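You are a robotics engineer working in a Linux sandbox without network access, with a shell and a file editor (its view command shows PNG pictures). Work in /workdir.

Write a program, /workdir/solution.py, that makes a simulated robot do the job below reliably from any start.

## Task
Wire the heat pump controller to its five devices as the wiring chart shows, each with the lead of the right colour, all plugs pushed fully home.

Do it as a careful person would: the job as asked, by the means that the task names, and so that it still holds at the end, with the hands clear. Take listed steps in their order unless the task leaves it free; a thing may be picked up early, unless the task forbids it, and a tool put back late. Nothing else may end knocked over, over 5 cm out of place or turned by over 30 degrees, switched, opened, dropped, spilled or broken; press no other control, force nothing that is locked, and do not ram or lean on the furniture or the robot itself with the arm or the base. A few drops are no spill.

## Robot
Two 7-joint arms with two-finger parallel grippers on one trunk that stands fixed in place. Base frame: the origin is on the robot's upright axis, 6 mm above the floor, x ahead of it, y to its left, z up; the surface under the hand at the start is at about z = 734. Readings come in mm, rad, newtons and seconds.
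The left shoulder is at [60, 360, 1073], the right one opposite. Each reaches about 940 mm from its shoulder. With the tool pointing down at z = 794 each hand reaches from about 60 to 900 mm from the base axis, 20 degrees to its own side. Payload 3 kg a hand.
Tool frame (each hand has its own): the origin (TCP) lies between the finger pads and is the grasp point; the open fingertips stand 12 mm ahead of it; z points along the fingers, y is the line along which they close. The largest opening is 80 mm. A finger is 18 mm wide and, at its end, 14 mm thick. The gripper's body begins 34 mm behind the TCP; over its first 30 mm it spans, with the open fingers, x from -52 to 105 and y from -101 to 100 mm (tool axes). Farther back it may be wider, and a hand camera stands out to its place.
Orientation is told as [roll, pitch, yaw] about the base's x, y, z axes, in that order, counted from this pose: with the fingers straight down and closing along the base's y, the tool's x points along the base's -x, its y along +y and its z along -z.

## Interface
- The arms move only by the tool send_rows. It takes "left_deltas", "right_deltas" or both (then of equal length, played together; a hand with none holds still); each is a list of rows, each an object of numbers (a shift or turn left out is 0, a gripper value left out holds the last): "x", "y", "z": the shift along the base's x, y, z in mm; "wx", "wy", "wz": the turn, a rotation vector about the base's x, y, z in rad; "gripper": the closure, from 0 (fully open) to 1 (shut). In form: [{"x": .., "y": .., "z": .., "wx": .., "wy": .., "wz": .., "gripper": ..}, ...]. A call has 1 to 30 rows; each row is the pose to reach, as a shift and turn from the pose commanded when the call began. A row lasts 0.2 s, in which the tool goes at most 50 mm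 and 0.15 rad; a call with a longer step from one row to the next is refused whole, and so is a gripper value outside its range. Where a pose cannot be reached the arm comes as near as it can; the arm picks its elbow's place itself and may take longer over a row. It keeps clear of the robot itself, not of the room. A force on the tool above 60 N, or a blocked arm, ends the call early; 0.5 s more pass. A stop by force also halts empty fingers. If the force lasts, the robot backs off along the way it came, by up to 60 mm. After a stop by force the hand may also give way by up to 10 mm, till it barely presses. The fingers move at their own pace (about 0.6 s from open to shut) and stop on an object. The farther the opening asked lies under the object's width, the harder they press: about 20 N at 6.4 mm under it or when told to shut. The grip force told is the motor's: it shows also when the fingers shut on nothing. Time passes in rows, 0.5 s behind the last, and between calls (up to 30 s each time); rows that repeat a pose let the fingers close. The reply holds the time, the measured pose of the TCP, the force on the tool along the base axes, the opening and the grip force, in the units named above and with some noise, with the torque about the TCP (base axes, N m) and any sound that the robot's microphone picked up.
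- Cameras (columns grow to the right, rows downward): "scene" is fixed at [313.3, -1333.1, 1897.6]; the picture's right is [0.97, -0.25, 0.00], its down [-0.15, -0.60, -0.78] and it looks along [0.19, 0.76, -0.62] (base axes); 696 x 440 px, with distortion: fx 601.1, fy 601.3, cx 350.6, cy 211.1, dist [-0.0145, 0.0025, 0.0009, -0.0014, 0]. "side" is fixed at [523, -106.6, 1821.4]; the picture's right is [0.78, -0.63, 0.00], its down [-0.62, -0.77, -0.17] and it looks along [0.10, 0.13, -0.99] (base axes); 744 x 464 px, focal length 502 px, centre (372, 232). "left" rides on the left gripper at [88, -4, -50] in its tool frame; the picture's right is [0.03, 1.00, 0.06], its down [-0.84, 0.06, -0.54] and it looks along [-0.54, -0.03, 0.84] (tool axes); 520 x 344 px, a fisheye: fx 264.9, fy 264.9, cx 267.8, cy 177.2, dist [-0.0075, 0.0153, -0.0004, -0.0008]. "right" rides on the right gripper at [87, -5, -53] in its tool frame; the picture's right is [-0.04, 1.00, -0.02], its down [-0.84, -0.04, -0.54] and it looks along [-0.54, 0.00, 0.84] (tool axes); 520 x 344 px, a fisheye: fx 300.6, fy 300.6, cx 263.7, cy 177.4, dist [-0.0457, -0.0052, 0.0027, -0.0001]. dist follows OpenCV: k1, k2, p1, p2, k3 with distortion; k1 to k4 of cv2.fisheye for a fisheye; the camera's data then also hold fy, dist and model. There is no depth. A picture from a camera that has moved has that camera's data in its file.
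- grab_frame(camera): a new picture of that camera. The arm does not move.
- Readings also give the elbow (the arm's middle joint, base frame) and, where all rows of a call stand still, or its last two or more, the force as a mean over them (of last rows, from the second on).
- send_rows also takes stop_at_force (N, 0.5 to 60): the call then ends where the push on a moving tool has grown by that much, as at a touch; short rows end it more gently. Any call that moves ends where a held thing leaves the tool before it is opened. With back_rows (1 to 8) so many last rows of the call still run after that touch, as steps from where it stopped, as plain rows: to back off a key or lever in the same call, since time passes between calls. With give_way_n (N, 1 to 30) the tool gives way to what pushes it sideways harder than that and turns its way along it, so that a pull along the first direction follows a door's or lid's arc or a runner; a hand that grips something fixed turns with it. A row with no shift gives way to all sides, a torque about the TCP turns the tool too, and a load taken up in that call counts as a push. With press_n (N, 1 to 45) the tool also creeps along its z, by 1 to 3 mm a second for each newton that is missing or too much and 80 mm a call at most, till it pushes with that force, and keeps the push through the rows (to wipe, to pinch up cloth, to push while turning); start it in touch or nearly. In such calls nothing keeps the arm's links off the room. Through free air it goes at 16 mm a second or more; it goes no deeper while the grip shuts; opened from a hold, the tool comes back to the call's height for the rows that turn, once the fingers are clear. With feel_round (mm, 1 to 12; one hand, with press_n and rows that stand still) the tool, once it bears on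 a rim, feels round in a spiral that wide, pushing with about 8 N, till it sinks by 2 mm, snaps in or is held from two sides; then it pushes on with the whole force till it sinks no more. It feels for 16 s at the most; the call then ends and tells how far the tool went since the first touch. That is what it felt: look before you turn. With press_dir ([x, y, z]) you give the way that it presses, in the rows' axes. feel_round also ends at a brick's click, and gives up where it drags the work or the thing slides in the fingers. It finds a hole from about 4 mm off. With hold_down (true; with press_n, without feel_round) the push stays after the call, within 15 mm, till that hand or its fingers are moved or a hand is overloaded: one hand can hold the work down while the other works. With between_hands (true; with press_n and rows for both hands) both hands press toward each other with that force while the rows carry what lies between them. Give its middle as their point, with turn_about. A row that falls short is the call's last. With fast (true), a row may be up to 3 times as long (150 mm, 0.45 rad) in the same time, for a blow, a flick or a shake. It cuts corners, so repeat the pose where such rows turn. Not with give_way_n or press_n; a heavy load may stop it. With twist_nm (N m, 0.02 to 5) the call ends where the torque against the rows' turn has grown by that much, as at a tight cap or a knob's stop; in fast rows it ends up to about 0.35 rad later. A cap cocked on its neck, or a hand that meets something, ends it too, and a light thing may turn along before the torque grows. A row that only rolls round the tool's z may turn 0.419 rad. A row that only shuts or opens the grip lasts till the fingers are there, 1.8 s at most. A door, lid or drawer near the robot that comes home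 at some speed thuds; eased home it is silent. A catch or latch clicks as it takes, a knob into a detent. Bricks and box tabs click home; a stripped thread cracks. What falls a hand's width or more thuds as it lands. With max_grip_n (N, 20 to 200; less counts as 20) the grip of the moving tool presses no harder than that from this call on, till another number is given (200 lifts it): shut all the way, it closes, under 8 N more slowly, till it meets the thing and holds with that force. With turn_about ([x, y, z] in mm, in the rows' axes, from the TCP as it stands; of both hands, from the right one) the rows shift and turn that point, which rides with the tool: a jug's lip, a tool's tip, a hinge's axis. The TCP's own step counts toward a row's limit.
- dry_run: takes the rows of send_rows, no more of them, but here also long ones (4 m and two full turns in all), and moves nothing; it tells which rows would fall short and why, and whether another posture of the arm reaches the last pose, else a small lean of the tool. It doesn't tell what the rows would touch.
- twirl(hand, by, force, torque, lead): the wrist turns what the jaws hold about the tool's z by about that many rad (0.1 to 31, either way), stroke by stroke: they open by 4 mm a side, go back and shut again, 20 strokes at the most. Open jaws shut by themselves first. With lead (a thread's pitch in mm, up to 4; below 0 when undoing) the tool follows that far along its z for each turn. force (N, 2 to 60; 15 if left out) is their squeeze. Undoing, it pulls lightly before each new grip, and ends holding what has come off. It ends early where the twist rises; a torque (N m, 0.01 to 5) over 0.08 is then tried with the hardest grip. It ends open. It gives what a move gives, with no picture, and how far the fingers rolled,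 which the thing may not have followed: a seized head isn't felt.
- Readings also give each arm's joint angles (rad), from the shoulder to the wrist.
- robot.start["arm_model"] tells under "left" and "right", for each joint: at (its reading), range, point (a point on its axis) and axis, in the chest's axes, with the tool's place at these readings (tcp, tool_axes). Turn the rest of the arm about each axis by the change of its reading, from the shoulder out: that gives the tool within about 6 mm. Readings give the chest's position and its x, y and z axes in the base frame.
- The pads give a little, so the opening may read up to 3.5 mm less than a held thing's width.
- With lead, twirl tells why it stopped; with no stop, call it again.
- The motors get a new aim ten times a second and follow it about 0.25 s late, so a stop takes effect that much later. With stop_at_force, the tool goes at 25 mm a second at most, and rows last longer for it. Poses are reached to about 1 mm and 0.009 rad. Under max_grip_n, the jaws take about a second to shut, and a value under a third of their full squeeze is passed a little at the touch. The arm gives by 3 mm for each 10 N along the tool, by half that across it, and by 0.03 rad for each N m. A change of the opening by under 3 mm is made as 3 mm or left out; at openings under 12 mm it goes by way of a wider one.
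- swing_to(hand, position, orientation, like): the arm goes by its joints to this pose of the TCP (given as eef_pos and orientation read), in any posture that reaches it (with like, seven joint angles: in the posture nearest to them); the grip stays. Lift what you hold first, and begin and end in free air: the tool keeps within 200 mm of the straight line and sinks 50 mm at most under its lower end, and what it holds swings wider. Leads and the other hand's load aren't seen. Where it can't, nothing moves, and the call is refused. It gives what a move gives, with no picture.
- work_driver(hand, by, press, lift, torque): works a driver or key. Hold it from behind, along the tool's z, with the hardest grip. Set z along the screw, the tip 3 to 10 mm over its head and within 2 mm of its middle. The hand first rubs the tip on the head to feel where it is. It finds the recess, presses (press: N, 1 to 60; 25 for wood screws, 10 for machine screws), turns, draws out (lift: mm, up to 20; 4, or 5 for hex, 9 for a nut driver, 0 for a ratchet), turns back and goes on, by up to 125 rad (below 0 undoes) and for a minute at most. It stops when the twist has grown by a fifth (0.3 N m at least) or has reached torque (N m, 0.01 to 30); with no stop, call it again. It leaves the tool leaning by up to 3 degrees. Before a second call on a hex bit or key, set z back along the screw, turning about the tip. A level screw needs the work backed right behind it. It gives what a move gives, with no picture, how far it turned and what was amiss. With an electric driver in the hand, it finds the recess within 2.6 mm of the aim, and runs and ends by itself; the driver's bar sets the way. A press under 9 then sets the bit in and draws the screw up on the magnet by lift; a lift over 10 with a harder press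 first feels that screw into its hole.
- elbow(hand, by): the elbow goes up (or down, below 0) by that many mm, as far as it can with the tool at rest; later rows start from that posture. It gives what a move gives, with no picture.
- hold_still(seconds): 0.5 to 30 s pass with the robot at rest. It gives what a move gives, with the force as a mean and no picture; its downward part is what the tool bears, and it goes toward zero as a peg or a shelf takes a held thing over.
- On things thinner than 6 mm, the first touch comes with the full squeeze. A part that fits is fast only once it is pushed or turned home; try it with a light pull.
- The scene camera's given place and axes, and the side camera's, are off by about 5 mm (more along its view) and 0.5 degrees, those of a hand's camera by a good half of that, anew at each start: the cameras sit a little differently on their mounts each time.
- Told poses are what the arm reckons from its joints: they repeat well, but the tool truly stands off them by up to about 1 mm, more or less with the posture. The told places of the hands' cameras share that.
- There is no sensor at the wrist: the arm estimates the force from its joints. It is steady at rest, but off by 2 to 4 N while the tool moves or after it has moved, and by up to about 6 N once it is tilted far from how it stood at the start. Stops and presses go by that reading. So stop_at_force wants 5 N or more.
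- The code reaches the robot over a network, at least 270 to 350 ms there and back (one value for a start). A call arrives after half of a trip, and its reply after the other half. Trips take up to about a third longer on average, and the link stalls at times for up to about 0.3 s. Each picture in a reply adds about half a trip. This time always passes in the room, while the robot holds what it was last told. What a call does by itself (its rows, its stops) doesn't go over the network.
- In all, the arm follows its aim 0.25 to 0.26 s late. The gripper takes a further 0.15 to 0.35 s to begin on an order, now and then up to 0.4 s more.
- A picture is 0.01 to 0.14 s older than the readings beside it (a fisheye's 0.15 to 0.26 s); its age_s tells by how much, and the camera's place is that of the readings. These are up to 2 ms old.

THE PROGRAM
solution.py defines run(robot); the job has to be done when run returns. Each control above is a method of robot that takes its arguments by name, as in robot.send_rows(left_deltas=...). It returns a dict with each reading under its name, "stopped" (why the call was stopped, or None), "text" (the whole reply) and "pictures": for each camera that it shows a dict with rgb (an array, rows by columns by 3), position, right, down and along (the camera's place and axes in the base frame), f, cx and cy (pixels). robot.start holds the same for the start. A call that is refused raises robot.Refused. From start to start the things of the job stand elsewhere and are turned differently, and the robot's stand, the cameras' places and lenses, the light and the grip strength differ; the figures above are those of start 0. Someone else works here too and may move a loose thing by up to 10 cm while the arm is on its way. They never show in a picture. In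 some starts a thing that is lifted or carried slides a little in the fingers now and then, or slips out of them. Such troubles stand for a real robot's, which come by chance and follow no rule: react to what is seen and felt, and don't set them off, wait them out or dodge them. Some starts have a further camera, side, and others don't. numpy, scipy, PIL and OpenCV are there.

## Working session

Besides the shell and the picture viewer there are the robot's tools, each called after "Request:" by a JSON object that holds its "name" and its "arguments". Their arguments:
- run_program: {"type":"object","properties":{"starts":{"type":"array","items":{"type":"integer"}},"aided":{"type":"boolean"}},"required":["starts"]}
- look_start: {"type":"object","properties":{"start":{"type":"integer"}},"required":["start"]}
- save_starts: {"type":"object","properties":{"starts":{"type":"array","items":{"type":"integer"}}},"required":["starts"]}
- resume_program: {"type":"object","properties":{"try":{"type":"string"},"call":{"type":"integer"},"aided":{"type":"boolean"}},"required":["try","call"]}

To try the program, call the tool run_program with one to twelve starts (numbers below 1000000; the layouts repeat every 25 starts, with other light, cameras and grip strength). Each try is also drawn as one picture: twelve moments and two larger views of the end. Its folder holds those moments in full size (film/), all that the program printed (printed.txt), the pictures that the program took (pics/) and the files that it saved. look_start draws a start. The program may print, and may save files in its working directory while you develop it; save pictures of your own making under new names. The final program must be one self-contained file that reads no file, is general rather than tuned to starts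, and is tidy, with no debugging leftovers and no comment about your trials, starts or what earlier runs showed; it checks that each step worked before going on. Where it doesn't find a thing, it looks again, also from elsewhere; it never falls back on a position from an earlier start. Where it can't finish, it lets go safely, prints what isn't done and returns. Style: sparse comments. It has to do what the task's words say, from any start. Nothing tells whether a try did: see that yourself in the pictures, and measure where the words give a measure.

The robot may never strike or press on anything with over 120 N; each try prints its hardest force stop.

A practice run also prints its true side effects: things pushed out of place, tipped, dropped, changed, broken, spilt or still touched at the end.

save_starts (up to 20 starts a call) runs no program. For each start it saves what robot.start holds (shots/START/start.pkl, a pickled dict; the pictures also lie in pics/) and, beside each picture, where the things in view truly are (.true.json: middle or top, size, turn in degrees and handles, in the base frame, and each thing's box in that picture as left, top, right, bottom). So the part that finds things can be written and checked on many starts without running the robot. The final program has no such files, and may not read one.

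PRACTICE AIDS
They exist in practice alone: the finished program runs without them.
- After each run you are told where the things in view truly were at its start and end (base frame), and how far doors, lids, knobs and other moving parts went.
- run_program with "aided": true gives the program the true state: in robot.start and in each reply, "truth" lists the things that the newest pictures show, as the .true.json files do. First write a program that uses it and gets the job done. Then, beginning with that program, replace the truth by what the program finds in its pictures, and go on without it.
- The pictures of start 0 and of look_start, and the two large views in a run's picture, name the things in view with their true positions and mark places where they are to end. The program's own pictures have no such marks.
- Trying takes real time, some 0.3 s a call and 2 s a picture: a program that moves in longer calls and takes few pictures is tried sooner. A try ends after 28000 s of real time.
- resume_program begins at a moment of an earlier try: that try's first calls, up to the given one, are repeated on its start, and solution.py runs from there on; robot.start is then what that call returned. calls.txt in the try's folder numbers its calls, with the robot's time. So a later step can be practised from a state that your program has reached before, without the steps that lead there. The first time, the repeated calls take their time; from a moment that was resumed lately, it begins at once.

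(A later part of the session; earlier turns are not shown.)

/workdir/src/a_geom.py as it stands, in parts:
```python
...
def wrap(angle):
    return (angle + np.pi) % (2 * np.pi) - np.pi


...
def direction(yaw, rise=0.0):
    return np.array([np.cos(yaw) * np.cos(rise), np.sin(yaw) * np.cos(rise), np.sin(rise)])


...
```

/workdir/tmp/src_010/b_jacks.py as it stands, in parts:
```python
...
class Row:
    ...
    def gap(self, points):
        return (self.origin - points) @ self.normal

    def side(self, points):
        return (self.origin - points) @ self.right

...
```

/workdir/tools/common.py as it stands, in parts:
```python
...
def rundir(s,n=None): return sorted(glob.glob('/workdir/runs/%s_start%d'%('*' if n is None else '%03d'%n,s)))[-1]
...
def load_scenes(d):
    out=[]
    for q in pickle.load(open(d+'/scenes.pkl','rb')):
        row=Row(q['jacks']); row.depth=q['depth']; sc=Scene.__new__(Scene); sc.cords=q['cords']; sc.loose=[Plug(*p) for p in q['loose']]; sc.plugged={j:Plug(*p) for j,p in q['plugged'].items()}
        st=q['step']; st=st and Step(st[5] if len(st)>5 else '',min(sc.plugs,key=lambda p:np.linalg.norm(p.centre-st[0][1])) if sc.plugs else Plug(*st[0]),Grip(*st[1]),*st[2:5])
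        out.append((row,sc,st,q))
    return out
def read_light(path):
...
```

View /workdir/runs/012_start23/film.png

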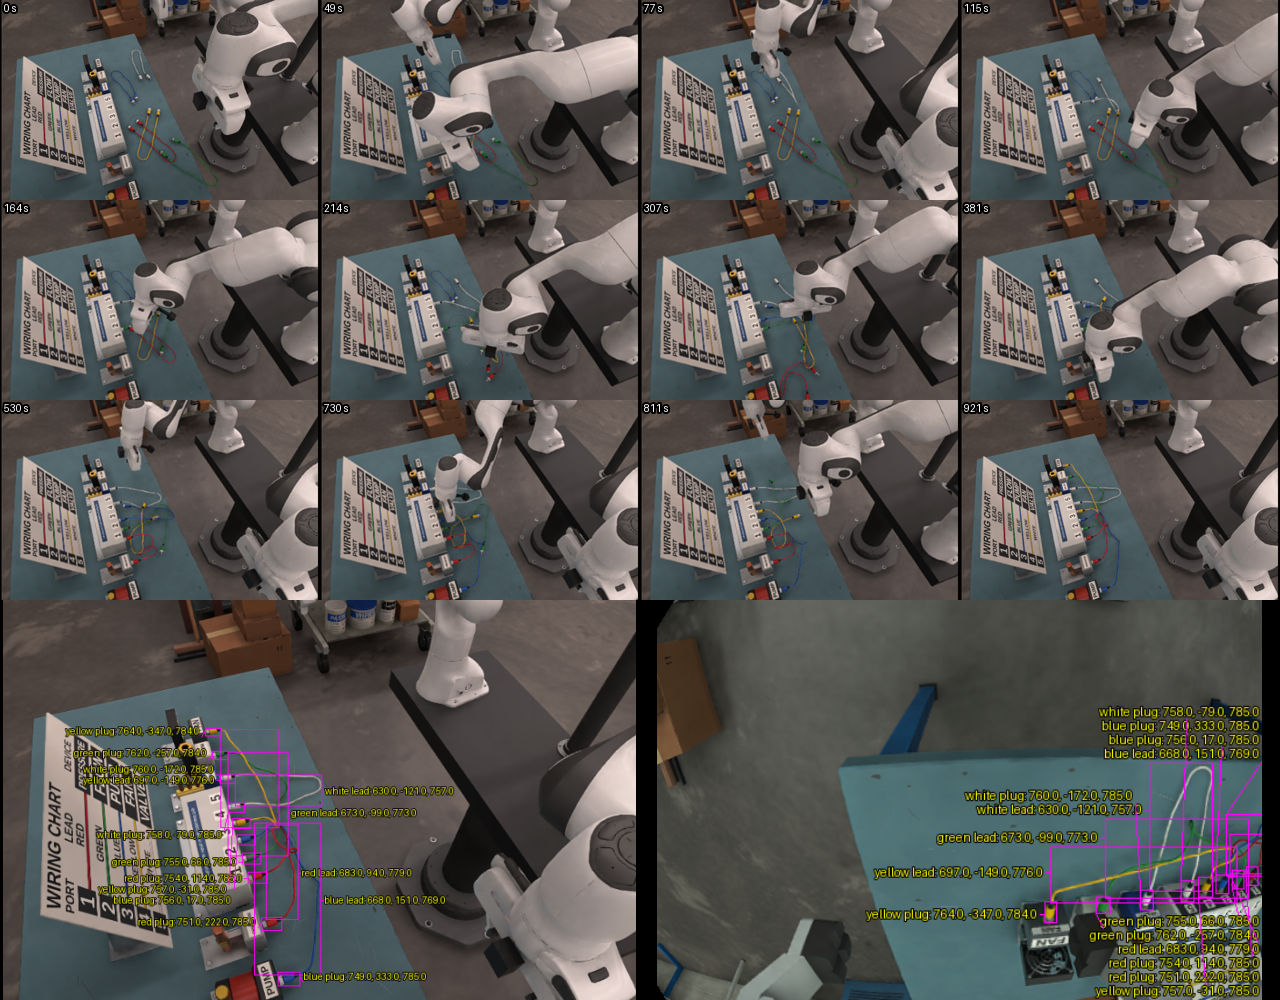

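```bash
cd /workdir && cat > tools/depths.py <<'E'
# depths.py RUN START.. : per push: true distance from home : force, * = snap
exec(open('/workdir/tools/common.py').read())
n=int(sys.argv[1])
for s in sys.argv[2:]:
    s,*ks=s.split(':'); s=int(s); ks=ks and list(map(int,ks[0].split(',')))
    d=rundir(s,n); L=read_light(d+'/log.pkl'); Q=load_scenes(d); print('==',s)
    for i,(row,sc,st,q) in enumerate(Q):
        if not st or st.jack is None or (ks and i not in ks): continue
        h=st.grip.hand; j=row.jacks[st.jack]; o=[]; t0=None
        for k in range(q['n'],Q[i+1][3]['n'] if i+1<len(Q) else len(L)):
            name,kw,r=L[k]
            if name=='grab_frame': continue
            T=[t for t in r.get('truth',[]) if t['name']==st.plug.colour+' plug' and np.linalg.norm(t['centre']-j)<30 and t['centre'][2]>j[2]-8]
            if not T: continue
            x=(T[0]['centre']-j)@row.normal+14.3*row.scale
            if r[h+'_grip_width']>16: last='-> %.1f'%x; continue
            if t0 is None: t0='t%d y%d'%(T[0]['tilt']-90,np.degrees(wrap(np.radians(T[0]['yaw']+90)-row.yaw)))
            o.append('%.1f:%.0f%s'%(x,-np.dot(r[h+'_wrist_force'],row.normal),'*'*('snap' in str(r.get('heard')))))
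        if o: print(i,st.action[:4],t0,*o[:14],last)
E
python3 tools/depths.py 12 0:0,1,2,4,10,15,20,28 8:2,3,5,6,8,9,11,13 13:0,1,3,4,5,7,8,11,14 23:0,4,6,7,13,14,17 31:0,6,10,15,18 11:0,5,8,16
```

```text
== 0
0 plug t0 y0 -6.6:5 -3.6:11 -0.6:14* -0.5:20 -0.6:19 -> -0.6
1 push t0 y-1 -0.5:-1 -0.5:12 -0.5:22 -0.5:26 -0.5:33 -0.5:41 -> -0.5
2 plug t0 y0 -5.8:6 -2.8:8 -0.8:16* -0.8:19 -0.8:19 -> -0.8
4 plug t0 y0 -6.4:3 -3.5:7 -0.4:9* -0.4:19 -0.4:18 -> -0.4
10 plug t-1 y0 -6.7:5 -3.7:8 -0.6:14* -0.6:20 -0.6:21 -> -0.6
15 plug t0 y0 -6.0:6 -3.0:10 -0.9:14* -0.9:20 -0.9:18 -> -0.9
20 plug t0 y0 -6.7:5 -4.6:10 -0.6:10* -0.6:19 -0.6:18 -0.6:19 -> -0.6
28 plug t0 y0 -6.7:5 -3.6:10 -0.7:11* -0.7:16 -0.7:19 -> -0.7
== 8
2 plug t0 y0 -7.9:8 -5.9:15 -4.0:22 -3.0:26 -3.0:29 -8.0:7 -6.9:16 -4.9:23 -1.0:22* 0.0:37 0.0:40 -> 0.0
3 plug t0 y0 -6.9:8 -5.9:18 -3.9:22 -2.9:25 -2.9:32 -7.9:5 -6.9:18 -6.9:30 -2.9:23 0.1:30* 0.1:37 0.1:43 -> 0.1
5 plug t0 y0 -7.1:7 -5.1:15 -3.1:18 -0.1:21* -0.1:28 -> -0.1
6 plug t0 y0 -8.1:9 -7.1:22 -6.1:23 -5.1:28 -8.1:7 -7.1:16 -5.1:23 -3.1:27 -0.1:31* -0.1:42 -> -0.1
8 plug t2 y0 -7.7:8 -6.7:15 -5.7:22 -5.7:29 -8.7:3 -7.7:12 -5.7:19 -3.7:25 -0.7:27* -0.7:39 -> -0.7
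9 plug t3 y0 -7.3:10 -5.3:19 -4.3:22 -4.3:27 -8.3:8 -10.3:1 -6.3:1 -5.3:14 -4.3:22 -0.3:21* -0.3:34 -0.3:39 -> -0.3
11 plug t-2 y0 -7.2:9 -6.2:19 -4.2:21 -4.2:29 -8.2:6 -6.2:15 -4.2:21 -3.2:28 -0.2:33* -0.2:42 -> -0.2
13 push t4 y-3 -1.0:-1 0.0:12 0.0:25 0.0:33 -1.0:38 -> -1.0
== 13
0 plug t0 y0 -6.7:5 -5.7:14 -0.7:12* -0.7:25 -0.7:34 -> -0.7
1 plug t0 y0 -8.4:14 -8.4:23 -8.5:30 -8.4:9 -10.4:0 -6.4:3 -6.4:14 -4.4:24 -0.3:25* -0.3:35 -0.3:41 -> -0.3
3 plug t-3 y0 -6.5:12 -5.5:21 -1.5:13* -1.5:27 -0.5:29 -> -0.5
4 plug t-2 y0 -7.8:9 -5.7:16 -0.8:12* -0.8:25 -0.8:33 -> -0.8
5 plug t0 y0 -8.4:9 -5.4:16 -1.4:14* -0.4:24 -0.4:31 -> -0.4
7 plug t0 y0 -8.6:8 -6.5:15 -5.5:22 -2.5:20 -0.5:24* -0.5:30 -> -0.5
8 plug t0 y0 -8.4:11 -6.4:19 -5.4:25 -1.3:17* -1.3:26 -1.3:32 -> -1.3
11 plug t-2 y0 -8.3:11 -5.2:15 -1.2:13* -1.2:26 -1.2:32 -> -1.2
14 plug t7 y-86 -7.6:10 -6.6:20 -5.6:26 -5.6:29 -8.6:9 -10.6:2 -6.5:9 -6.5:22 -5.5:33 -5.5:39 -> -1.2
== 23
0 plug t0 y0 -6.2:5 -4.2:11 -0.2:13* -0.2:24 -0.2:28 -> -0.2
4 plug t0 y0 -7.0:4 -6.0:9 -4.0:16 0.0:15* 0.0:25 0.0:30 -> 0.0
6 plug t0 y39 -7.4:5 -5.4:11 -3.4:18 -2.4:23 -2.4:26 -1.4:29 -6.4:4 -4.4:12 -3.4:20 -0.4:23* -0.4:29 0.6:26 -> 0.6
7 push t0 y171 -0.4:0 -0.4:12 0.6:21 0.6:28 0.6:32 0.6:39 -> -0.4
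13 plug t-2 y1 -7.1:8 -5.1:12 -2.1:14 -0.1:20* -0.1:22 -0.1:23 -0.1:25 -> -0.1
14 push t0 y0 -0.1:2 -0.1:13 -0.1:27 -0.1:32 -0.1:31 -0.1:35 -> -0.1
17 plug t2 y1 -6.8:6 -4.8:11 -1.8:16 0.2:19* 0.2:27 0.2:29 -> 0.2
== 31
0 plug t0 y0 -6.8:7 -3.8:13 0.2:13* 0.2:27 -> 0.2
6 plug t1 y179 -6.4:7 -4.4:14 -0.4:12* -0.4:26 -0.4:29 -> -0.4
10 plug t-4 y0 -8.1:12 -9.1:-0 -5.1:2 -5.1:14 -1.1:17* -1.1:26 -1.1:30 -> -1.1
15 plug t0 y-1 -5.3:10 -2.3:11 -0.3:15* -0.3:28 -> -0.3
18 plug t7 y-91 -7.8:9 -4.8:11 -3.8:23 -3.8:30 -6.8:6 -4.8:13 -1.8:19 -0.8:27* -0.8:37 -0.8:39 -> -0.8
== 11
0 plug t6 y0 -7.3:3 -4.3:10 -4.3:22 -2.3:23 -1.3:28* -> -1.3
5 plug t0 y0 -5.4:7 -3.4:13 -0.4:17* -0.4:26 -0.4:34 -> -0.4
8 plug t0 y0 -6.7:5 -3.6:8 -0.6:9* -0.6:22 -0.6:30 -> -0.6
16 plug t-1 y-178 -7.9:3 -4.9:5 -0.9:8* 0.1:17 0.1:29 -> 0.1
```

```bash
cd /workdir && cat > tools/lays.py <<'E'
# lays.py RUN START..: for each lay_down: from / planned / held at end / after release ; mate before/after
exec(open('/workdir/tools/common.py').read())
n=int(sys.argv[1])
for s in map(int,sys.argv[2:]):
    d=rundir(s,n); L=read_light(d+'/log.pkl'); Q=load_scenes(d)
    for i,(row,sc,st,q) in enumerate(Q[:-1]):
        if st.action!='lay_down': continue
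        h=st.grip.hand; F=lambda p:'%d,%d'%(row.gap(np.array(p)),row.side(np.array(p)))
        R=[r for name,kw,r in L[q['n']:Q[i+1][3]['n']] if name=='send_rows']
        closed=[k for k,r in enumerate(R) if r[h+'_grip_width']<14]
        if len(closed)<2: continue
        P=lambda r:[np.array(t['centre']) for t in r.get('truth',[]) if t['name']==st.plug.colour+' plug']
        plan=st.target[:3]+0.95*st.grip.length*direction(st.target[5])
        mate=[p for p in sc.plugs if p.colour==st.plug.colour and p is not st.plug]; anch=mate and mate[0] not in sc.loose
        def show(r):
            ps=sorted(P(r),key=lambda p:np.linalg.norm(p-plan))
            if anch: ps=[p for p in ps if np.linalg.norm(p-mate[0].centre)>12]
            return ' & '.join(F(p) for p in ps)
        print('%d/%d %s L%d'%(s,i,st.plug.colour[0],st.grip.length),'A' if anch else '',F(st.plug.centre),'m',F(mate[0].centre) if mate else '', 'plan',F(plan),'hd%d'%np.degrees(wrap(st.target[5]+np.pi*(st.grip.length<0)-row.yaw)),'| held',show(R[closed[-1]]),'| free',show(R[-1]))
E
python3 tools/lays.py 12 0 8 11 13 23 31
```

```text
0/6 r L206 A 42,79 m 21,95 plan 139,13 hd-85 | held 21,69 | free 39,78
0/7 r L158 A 43,81 m 20,95 plan 116,59 hd-57 | held 53,123 | free 23,108
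0/9 b L98  20,-188 m 5,-154 plan 138,-78 hd57 | held 123,-77 & -9,-153 | free 119,-65 & 10,-160
0/12 y L146 A 23,-151 m 20,-364 plan 138,-217 hd57 | held 132,-208 | free 131,-208
0/13 b L134 A 0,-144 m 20,0 plan 116,-78 hd-57 | held 127,-98 | free 271,-6
0/14 w L38 A 22,-237 m 20,-95 plan 116,-303 hd-57 | held 109,-304 | free 108,-306
0/22 b L170 A 20,36 m 20,0 plan 116,190 hd57 | held 123,74 | free 132,68
0/23 b L38 A 136,71 m 20,0 plan 116,159 hd28 | held 112,160 | free 92,144
0/24 b L86 A 93,139 m 20,0 plan 116,183 hd57 | held 155,200 | free 151,199
0/27 g L98 A 63,-82 m 21,47 plan 116,-32 hd-28 | held 101,-18 | free 85,-38
0/30 r L-38 A 109,-148 m 21,95 plan 160,-16 hd-114 | held 162,-23 | free 241,-129
8/0 g L-38  202,273 m 190,256 plan 117,296 hd-85 | held 116,290 & 184,274 | free 117,287 & 184,275
8/1 r L-38  91,64 m 54,39 plan 182,130 hd-114 | held 187,127 & 54,34 | free 190,123 & 54,34
8/4 w L-62  186,-99 m 160,-123 plan 139,-35 hd114 | held 145,-31 & 156,-111 | free 135,-40 & 155,-110
8/7 g L38 A 104,237 m 19,47 plan 116,-143 hd-28 | held 112,-145 | free 62,-180
8/10 y L-62  169,18 m 148,20 plan 117,-101 hd-85 | held 115,-108 & 149,-9 | free 115,-108 & 149,-9
11/2 r L86 A 87,80 m 19,98 plan 116,36 hd-28 | held 99,68 | free 96,69
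11/3 r L170 A 102,69 m 20,98 plan 138,25 hd-85 | held 48,92 | free 55,75
11/4 r L110 A 60,77 m 20,98 plan 139,33 hd-85 | held 93,42 | free 97,42
11/7 b L-50  56,-195 m 32,-120 plan 139,-41 hd114 | held 151,-35 & 22,-139 | free 116,-22 & 22,-138
11/9 b L50 A 20,-131 m 20,0 plan 138,-43 hd0 | held 133,-54 | free 126,-89
11/11 w L-206  141,-198 m 156,-179 plan 161,-88 hd85 | held 158,-79 & 271,-243 | free 291,-89 & 352,-79
11/12 g L98  171,240 m 160,228 plan 139,296 hd-114 | held 140,292 & 154,298 | free 133,292 & 151,295
11/13 g L230  147,300 m 131,297 plan 138,32 hd-85 | held 187,135 & 121,239 | free 174,167 & 161,249
13/2 r L-122  107,62 m 64,55 plan 117,172 hd-85 | held 127,161 & 97,140 | free 130,159 & 97,141
13/6 b L98  81,-118 m 15,-126 plan 138,-184 hd85 | held 172,-189 & 25,-137 | free 174,-185 & 26,-138
13/9 y L122 A 104,-131 m 21,-49 plan 139,-210 hd-57 | held 122,-210 | free 120,-203
13/10 y L62 A 119,-197 m 21,-49 plan 139,-232 hd-57 | held 137,-241 | free 123,-239
13/12 g L38 A 93,262 m 21,49 plan 139,11 hd-28 | held 133,8 | free 118,-48
13/13 b L98 A 25,-118 m 21,0 plan 117,-162 hd-28 | held 115,-175 | free 88,-151
13/41 g L182 A 123,-48 m 20,49 plan 183,11 hd-114 | held 176,-2 | free 175,-4
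23/2 r L62  88,23 m 45,41 plan 117,265 hd28 | held 104,259 & 25,39 | free 85,265 & 25,39
23/3 r L74  29,44 m 85,261 plan 138,264 hd57 | held 162,284 & 129,298 | free 153,282 & 90,366
23/5 y L-50  193,38 m 154,31 plan 138,-100 hd-114 | held 151,-100 & 150,17 | free 145,-102 & 151,17
23/10 b L170 A 58,-89 m 20,0 plan 117,-111 hd-57 | held 151,-140 | free 152,-140
23/15 g L38 A 143,173 m 20,48 plan 117,-32 hd28 | held 113,-27 | free 117,-85
23/16 g L38 A 121,-80 m 20,48 plan 117,-252 hd-85 | held 114,-259 | free 116,-244
31/3 r L158 A 47,39 m 20,96 plan 117,237 hd57 | held 99,235 | free 100,233
31/5 b L98  35,-88 m 18,-107 plan 116,-44 hd85 | held 145,-38 & 17,-94 | free 145,-38 & 17,-94
31/7 b L98 A 52,-112 m 20,0 plan 117,63 hd-28 | held 124,41 | free 70,94
31/8 w L86 A 43,-89 m 19,-96 plan 116,-145 hd-28 | held 104,-137 | free 96,-148
31/11 y L98 A 69,40 m 19,-48 plan 117,-232 hd-28 | held 101,-216 | free 118,-358
31/14 b L50 A 63,91 m 20,0 plan 116,157 hd28 | held 104,141 | free 135,166
```

```bash
cd /workdir && cp -r src tmp/src_012 && grep -h inhand runs/012_*/out.txt | awk '{print $4}' | sort | tr '\n' ' '; echo; grep -h inhand runs/012_*/out.txt | awk '$4<0.72' | cut -c1-120; python3 - <<'E'
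exec(open('/workdir/tools/common.py').read())
for s in (0,8,11,13,23,31):
    Q=load_scenes(rundir(s,12)); G={}
    for row,sc,st,q in Q:
        for j,p in sc.plugged.items(): G.setdefault(j,[]).append((row.jacks[j]-p.centre)@row.normal-19.7*row.scale)
    print(s,'%.2f'%row.scale,' '.join('%d:%.1f(%.1f..%.1f)'%(j,g[0],min(g),max(g)) for j,g in sorted(G.items())))
E
```

```text
0.22 0.35 0.35 0.39 0.62 0.67 0.68 0.71 0.72 0.72 0.73 0.73 0.74 0.75 0.75 0.76 0.77 0.77 0.77 0.77 0.78 0.78 0.79 0.80 0.80 0.80 0.80 0.80 0.80 0.81 0.81 0.82 0.82 0.82 0.83 0.83 0.83 0.83 0.84 0.84 0.84 0.84 0.84 0.85 0.85 0.85 0.85 0.85 0.86 0.86 0.86 0.87 0.87 0.88 0.88 0.88 0.89 0.89 0.89 0.89 0.89 0.90 0.90 0.90 0.91 0.91 0.92 0.92 0.92 0.92 0.92 0.92 0.93 0.93 0.93 0.94 0.96 
[222 45s] inhand 0.39 [ 7.94  0.   -4.75] 0.8 [ 0.8  0.2 -0.1]
[231 45s] inhand 0.35 [ 3.7  -0.77 -6.48] 4.3 [ 1.2  0.  -2.1]
[240 45s] inhand 0.35 [ 1.83 -0.81 -7.06] 5.8 [ 0.5  1.5 -0.9]
[711 117s] inhand 0.71 [ 2.14  0.64 -0.1 ] -1.0 [-0.4  0.1  0.4]
[47 17s] inhand 0.68 [ 1.1  -0.85  0.12] 1.5 [-0.4  1.2 -1.1]
[411 67s] inhand 0.67 [ 4.96  0.97 -1.03] -5.8 [0.1 0.5 0.4]
[170 39s] inhand 0.62 [0.66 0.2  0.57] -1.1 [0.  0.5 0.4]
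[763 100s] inhand 0.22 [-8.65  0.2  -7.15] 1.5 [-0.5  0.8 -0.9]
0 1.00 0:0.8(0.8..2.4) 1:-0.0(-0.0..1.0) 2:0.2(0.2..2.2) 3:0.8(0.8..2.0) 4:0.6(0.6..1.6) 5:-0.0(-0.2..1.2) 6:-0.4(-0.8..1.2) 7:-0.2(-0.2..1.2) 8:-0.0(-0.0..1.2) 9:-0.0(-0.6..1.0)
8 0.98 0:0.2(0.2..0.8) 1:-0.2(-0.4..0.8) 2:-0.2(-0.2..1.8) 3:0.2(-0.0..0.4) 4:-0.0(-0.2..1.0) 5:-0.2(-0.6..-0.2) 8:0.2(-0.6..0.4)
11 1.02 0:0.3(-0.1..1.1) 1:-0.3(-0.5..-0.1) 2:-0.3(-0.3..0.3) 3:0.5(0.3..0.5) 4:0.3(0.1..1.1) 5:1.9(1.7..2.1) 8:-0.1(-0.1..-0.1) 9:1.1(0.7..1.1)
13 1.03 0:2.9(1.5..2.9) 1:0.7(0.3..0.9) 2:0.7(0.3..1.3) 3:1.1(0.1..1.5) 4:0.7(-0.1..2.5) 5:0.7(-0.9..1.9) 6:0.3(-1.1..1.1) 7:0.9(-0.9..1.5) 9:0.5(-0.5..1.3)
23 1.01 0:0.9(0.7..0.9) 1:-0.1(-0.1..1.3) 2:0.1(-0.1..0.3) 3:0.3(0.1..1.1) 4:0.3(0.3..0.7) 5:-0.1(-0.1..0.5) 6:-0.3(-0.5..0.1) 7:0.1(-0.1..0.3) 8:0.5(0.3..0.5) 9:0.7(0.7..0.7)
31 1.00 0:0.5(0.5..0.7) 1:0.5(0.3..1.1) 2:1.1(0.5..1.1) 3:0.5(0.5..1.7) 4:0.5(0.1..0.5) 5:-0.1(-0.1..0.3) 6:-0.3(-0.3..1.1) 7:1.3(0.9..1.7) 8:0.3(0.1..0.3) 9:0.5(0.1..0.5)
```

```bash
cd /workdir && python3 tools/depths.py 12 13:15,16,17,19,20,30 && python3 tools/trace.py 12 13 L blue 512 522 && python3 - <<'E'
exec(open('/workdir/tools/common.py').read())
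for s in (0,8,11,13,23,31):
    d=rundir(s,12); Q=load_scenes(d); L=read_light(d+'/log.pkl'); G={}
    for row,sc,st,q in Q:
        k=q['n']
        while L[k][0]!='send_rows': k-=1
        for j,p in sc.plugged.items():
            T=[t for t in L[k][2]['truth'] if t['name']==p.colour+' plug' and np.linalg.norm(t['centre']-p.centre)<14]
            if T: G.setdefault(j,[]).append(((T[0]['centre']-row.jacks[j])@row.normal+14.3*row.scale,T[0]['tilt']-90))
    print(s,' '.join('%d:%.1f..%.1f t%d'%(j,min(g)[0],max(g)[0],max(abs(x[1]) for x in g)) for j,g in sorted(G.items())))
E
```

```text
== 13Traceback (most recent call last):
  File "/workdir/tools/depths.py", line 19, in <module>
    if o: print(i,st.action[:4],t0,*o[:14],last)
                                           ^^^^
NameError: name 'last' is not defined. Did you mean: 'list'?
```

```bash
cd /workdir && sed -i "s/o=\[\]; t0=None/o=[]; t0=None; last=''/" tools/depths.py && python3 tools/depths.py 12 13:15,16,17,19,20,21,30 && python3 tools/trace.py 12 13 L blue 512 522 && python3 - <<'E'
exec(open('/workdir/tools/common.py').read())
for s in (0,8,11,13,23,31):
    d=rundir(s,12); Q=load_scenes(d); L=read_light(d+'/log.pkl'); G={}
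    for row,sc,st,q in Q:
        k=q['n']
        while L[k][0]!='send_rows': k-=1
        for j,p in sc.plugged.items():
            T=[t for t in L[k][2]['truth'] if t['name']==p.colour+' plug' and np.linalg.norm(t['centre']-p.centre)<14]
            if T: G.setdefault(j,[]).append(((T[0]['centre']-row.jacks[j])@row.normal+14.3*row.scale,T[0]['tilt']-90))
    print(s,' '.join('%d:%.1f..%.1f t%d'%(j,min(g)[0],max(g)[0],max(abs(x[1]) for x in g)) for j,g in sorted(G.items())))
E
```

```text
== 13
15 plug t7 y-173 -7.6:11 -6.6:20 -5.6:26 -5.6:29 -7.6:11 -9.6:2 -6.7:2 -6.7:16 -5.7:26 -5.7:34 -4.7:37 -4.7:42 -9.7:16 -11.7:2 
16 plug t6 y-174 -7.7:11 -6.6:19 -5.6:26 -5.6:30 -8.6:9 -10.6:1 -6.5:2 -6.5:17 -5.5:28 -4.5:34 -4.5:40 -10.7:22 -11.7:2 -6.7:8 
17 plug t5 y-174 -7.6:11 -6.6:18 -5.6:27 -7.6:11 -9.6:3 -6.6:2 -6.6:16 -5.6:26 -3.6:30 -2.6:36* -1.6:40 -> -1.6
19 push t4 y-2 -1.5:2 -1.5:13 -1.5:27 -1.5:36 -> -1.5
20 push t4 y-2 -1.5:1 -1.5:13 -1.5:27 -1.5:33 -1.5:38 -> -1.5
21 push t4 y-2 -1.5:1 -1.5:13 -1.5:28 -1.5:33 -1.5:38 -> -1.5
30 push t4 y-2 -1.5:3 -1.5:14 -1.5:28 -1.5:33 -1.5:39 -> -1.5
-- 13 blue
512 rel -24.3 -1.5 -1.3 y-173 t6 tcp -26.7 -1.6 4.2 F -3.0 1.0 -1.0 T -0.1 -0.1 0.1 
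513 rel -21.3 -1.3 -1.3 y-175 t5 tcp -23.6 -1.2 4.2 F -2.0 1.0 -3.0 T -0.2 -0.1 0.0 
514 rel -21.3 -1.3 -1.3 y-176 t5 tcp -23.5 -1.2 4.3 F -16.0 1.0 1.0 T -0.2 -0.2 0.0 
515 rel -20.3 -1.2 -1.3 y-176 t4 tcp -22.7 -1.1 4.2 F -26.0 -1.0 4.0 T -0.2 -0.3 -0.0 
516 rel -18.3 -1.0 -1.3 y-175 t5 tcp -20.3 -1.1 4.1 F -30.0 -0.0 6.0 T -0.3 -0.1 0.0 
517 rel -17.3 -1.0 -1.3 y-175 t5 tcp -19.0 -1.0 4.3 F -36.0 -0.0 7.0 T -0.3 -0.1 0.0 snap
518 rel -16.3 -0.9 -1.3 y-176 t5 tcp -18.8 -1.0 4.4 F -40.0 -1.0 8.0 T -0.3 -0.1 0.0 
519 rel -16.3 -0.9 -1.3 y-176 t4 tcp -18.8 -1.0 4.5 F -2.0 -0.0 -2.0 T -0.3 -0.2 0.1 
520 rel -16.3 -0.9 -1.3 y-176 t4 tcp -115.4 -1.1 144.4 F -3.0 0.0 -2.0 T -0.1 -0.3 0.1 
521 tcp 70 230 215 y0 w 79.8 F1 | 16 314 44 y-176 t4 | 15 -2 45 y1 t1 
0 0:-1.1..-0.1 t3 1:-0.5..-0.5 t3 2:-1.5..-0.4 t4 3:-0.6..-0.6 t4 4:-0.7..-0.6 t3 5:-0.7..-0.7 t4 6:-0.8..-0.7 t3 7:-1.0..-0.9 t4 8:-0.7..-0.6 t4 9:-1.4..-0.5 t4
8 0:-0.3..-0.3 t0 1:0.1..0.1 t1 2:-1.0..0.0 t4 3:-0.1..-0.1 t0 4:-0.1..-0.1 t1 5:-0.2..-0.2 t3 8:-0.7..-0.7 t1
11 0:-0.8..-0.7 t1 1:-0.4..-0.4 t0 2:-0.2..-0.2 t1 3:-1.0..-1.0 t0 4:-0.7..-0.6 t2 5:-1.3..-1.3 t4 8:0.1..0.1 t0 9:-0.5..-0.5 t2
13 0:-2.5..-1.5 t4 1:-1.5..-0.5 t0 2:-0.8..-0.8 t1 3:-0.7..-0.7 t0 4:-1.5..-0.4 t4 5:-1.4..-0.4 t3 6:-0.4..-0.3 t1 7:-1.3..-1.3 t0 9:-1.3..-1.2 t2
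23 0:-0.2..-0.2 t0 1:-0.4..0.6 t3 2:0.1..0.1 t0 3:0.0..0.0 t1 4:-0.0..0.0 t1 5:-0.1..-0.1 t2 6:-0.2..-0.2 t1 7:-0.5..-0.5 t0 8:0.2..0.2 t2 9:-0.3..-0.3 t2
31 0:-0.3..-0.3 t0 1:0.3..0.3 t3 2:-0.9..-0.9 t3 3:-0.7..-0.7 t1 4:-0.4..-0.4 t1 5:-1.1..-1.1 t3 6:-0.8..0.2 t3 7:-1.6..-0.6 t3 8:-0.4..-0.4 t0 9:-0.4..-0.4 t0
```

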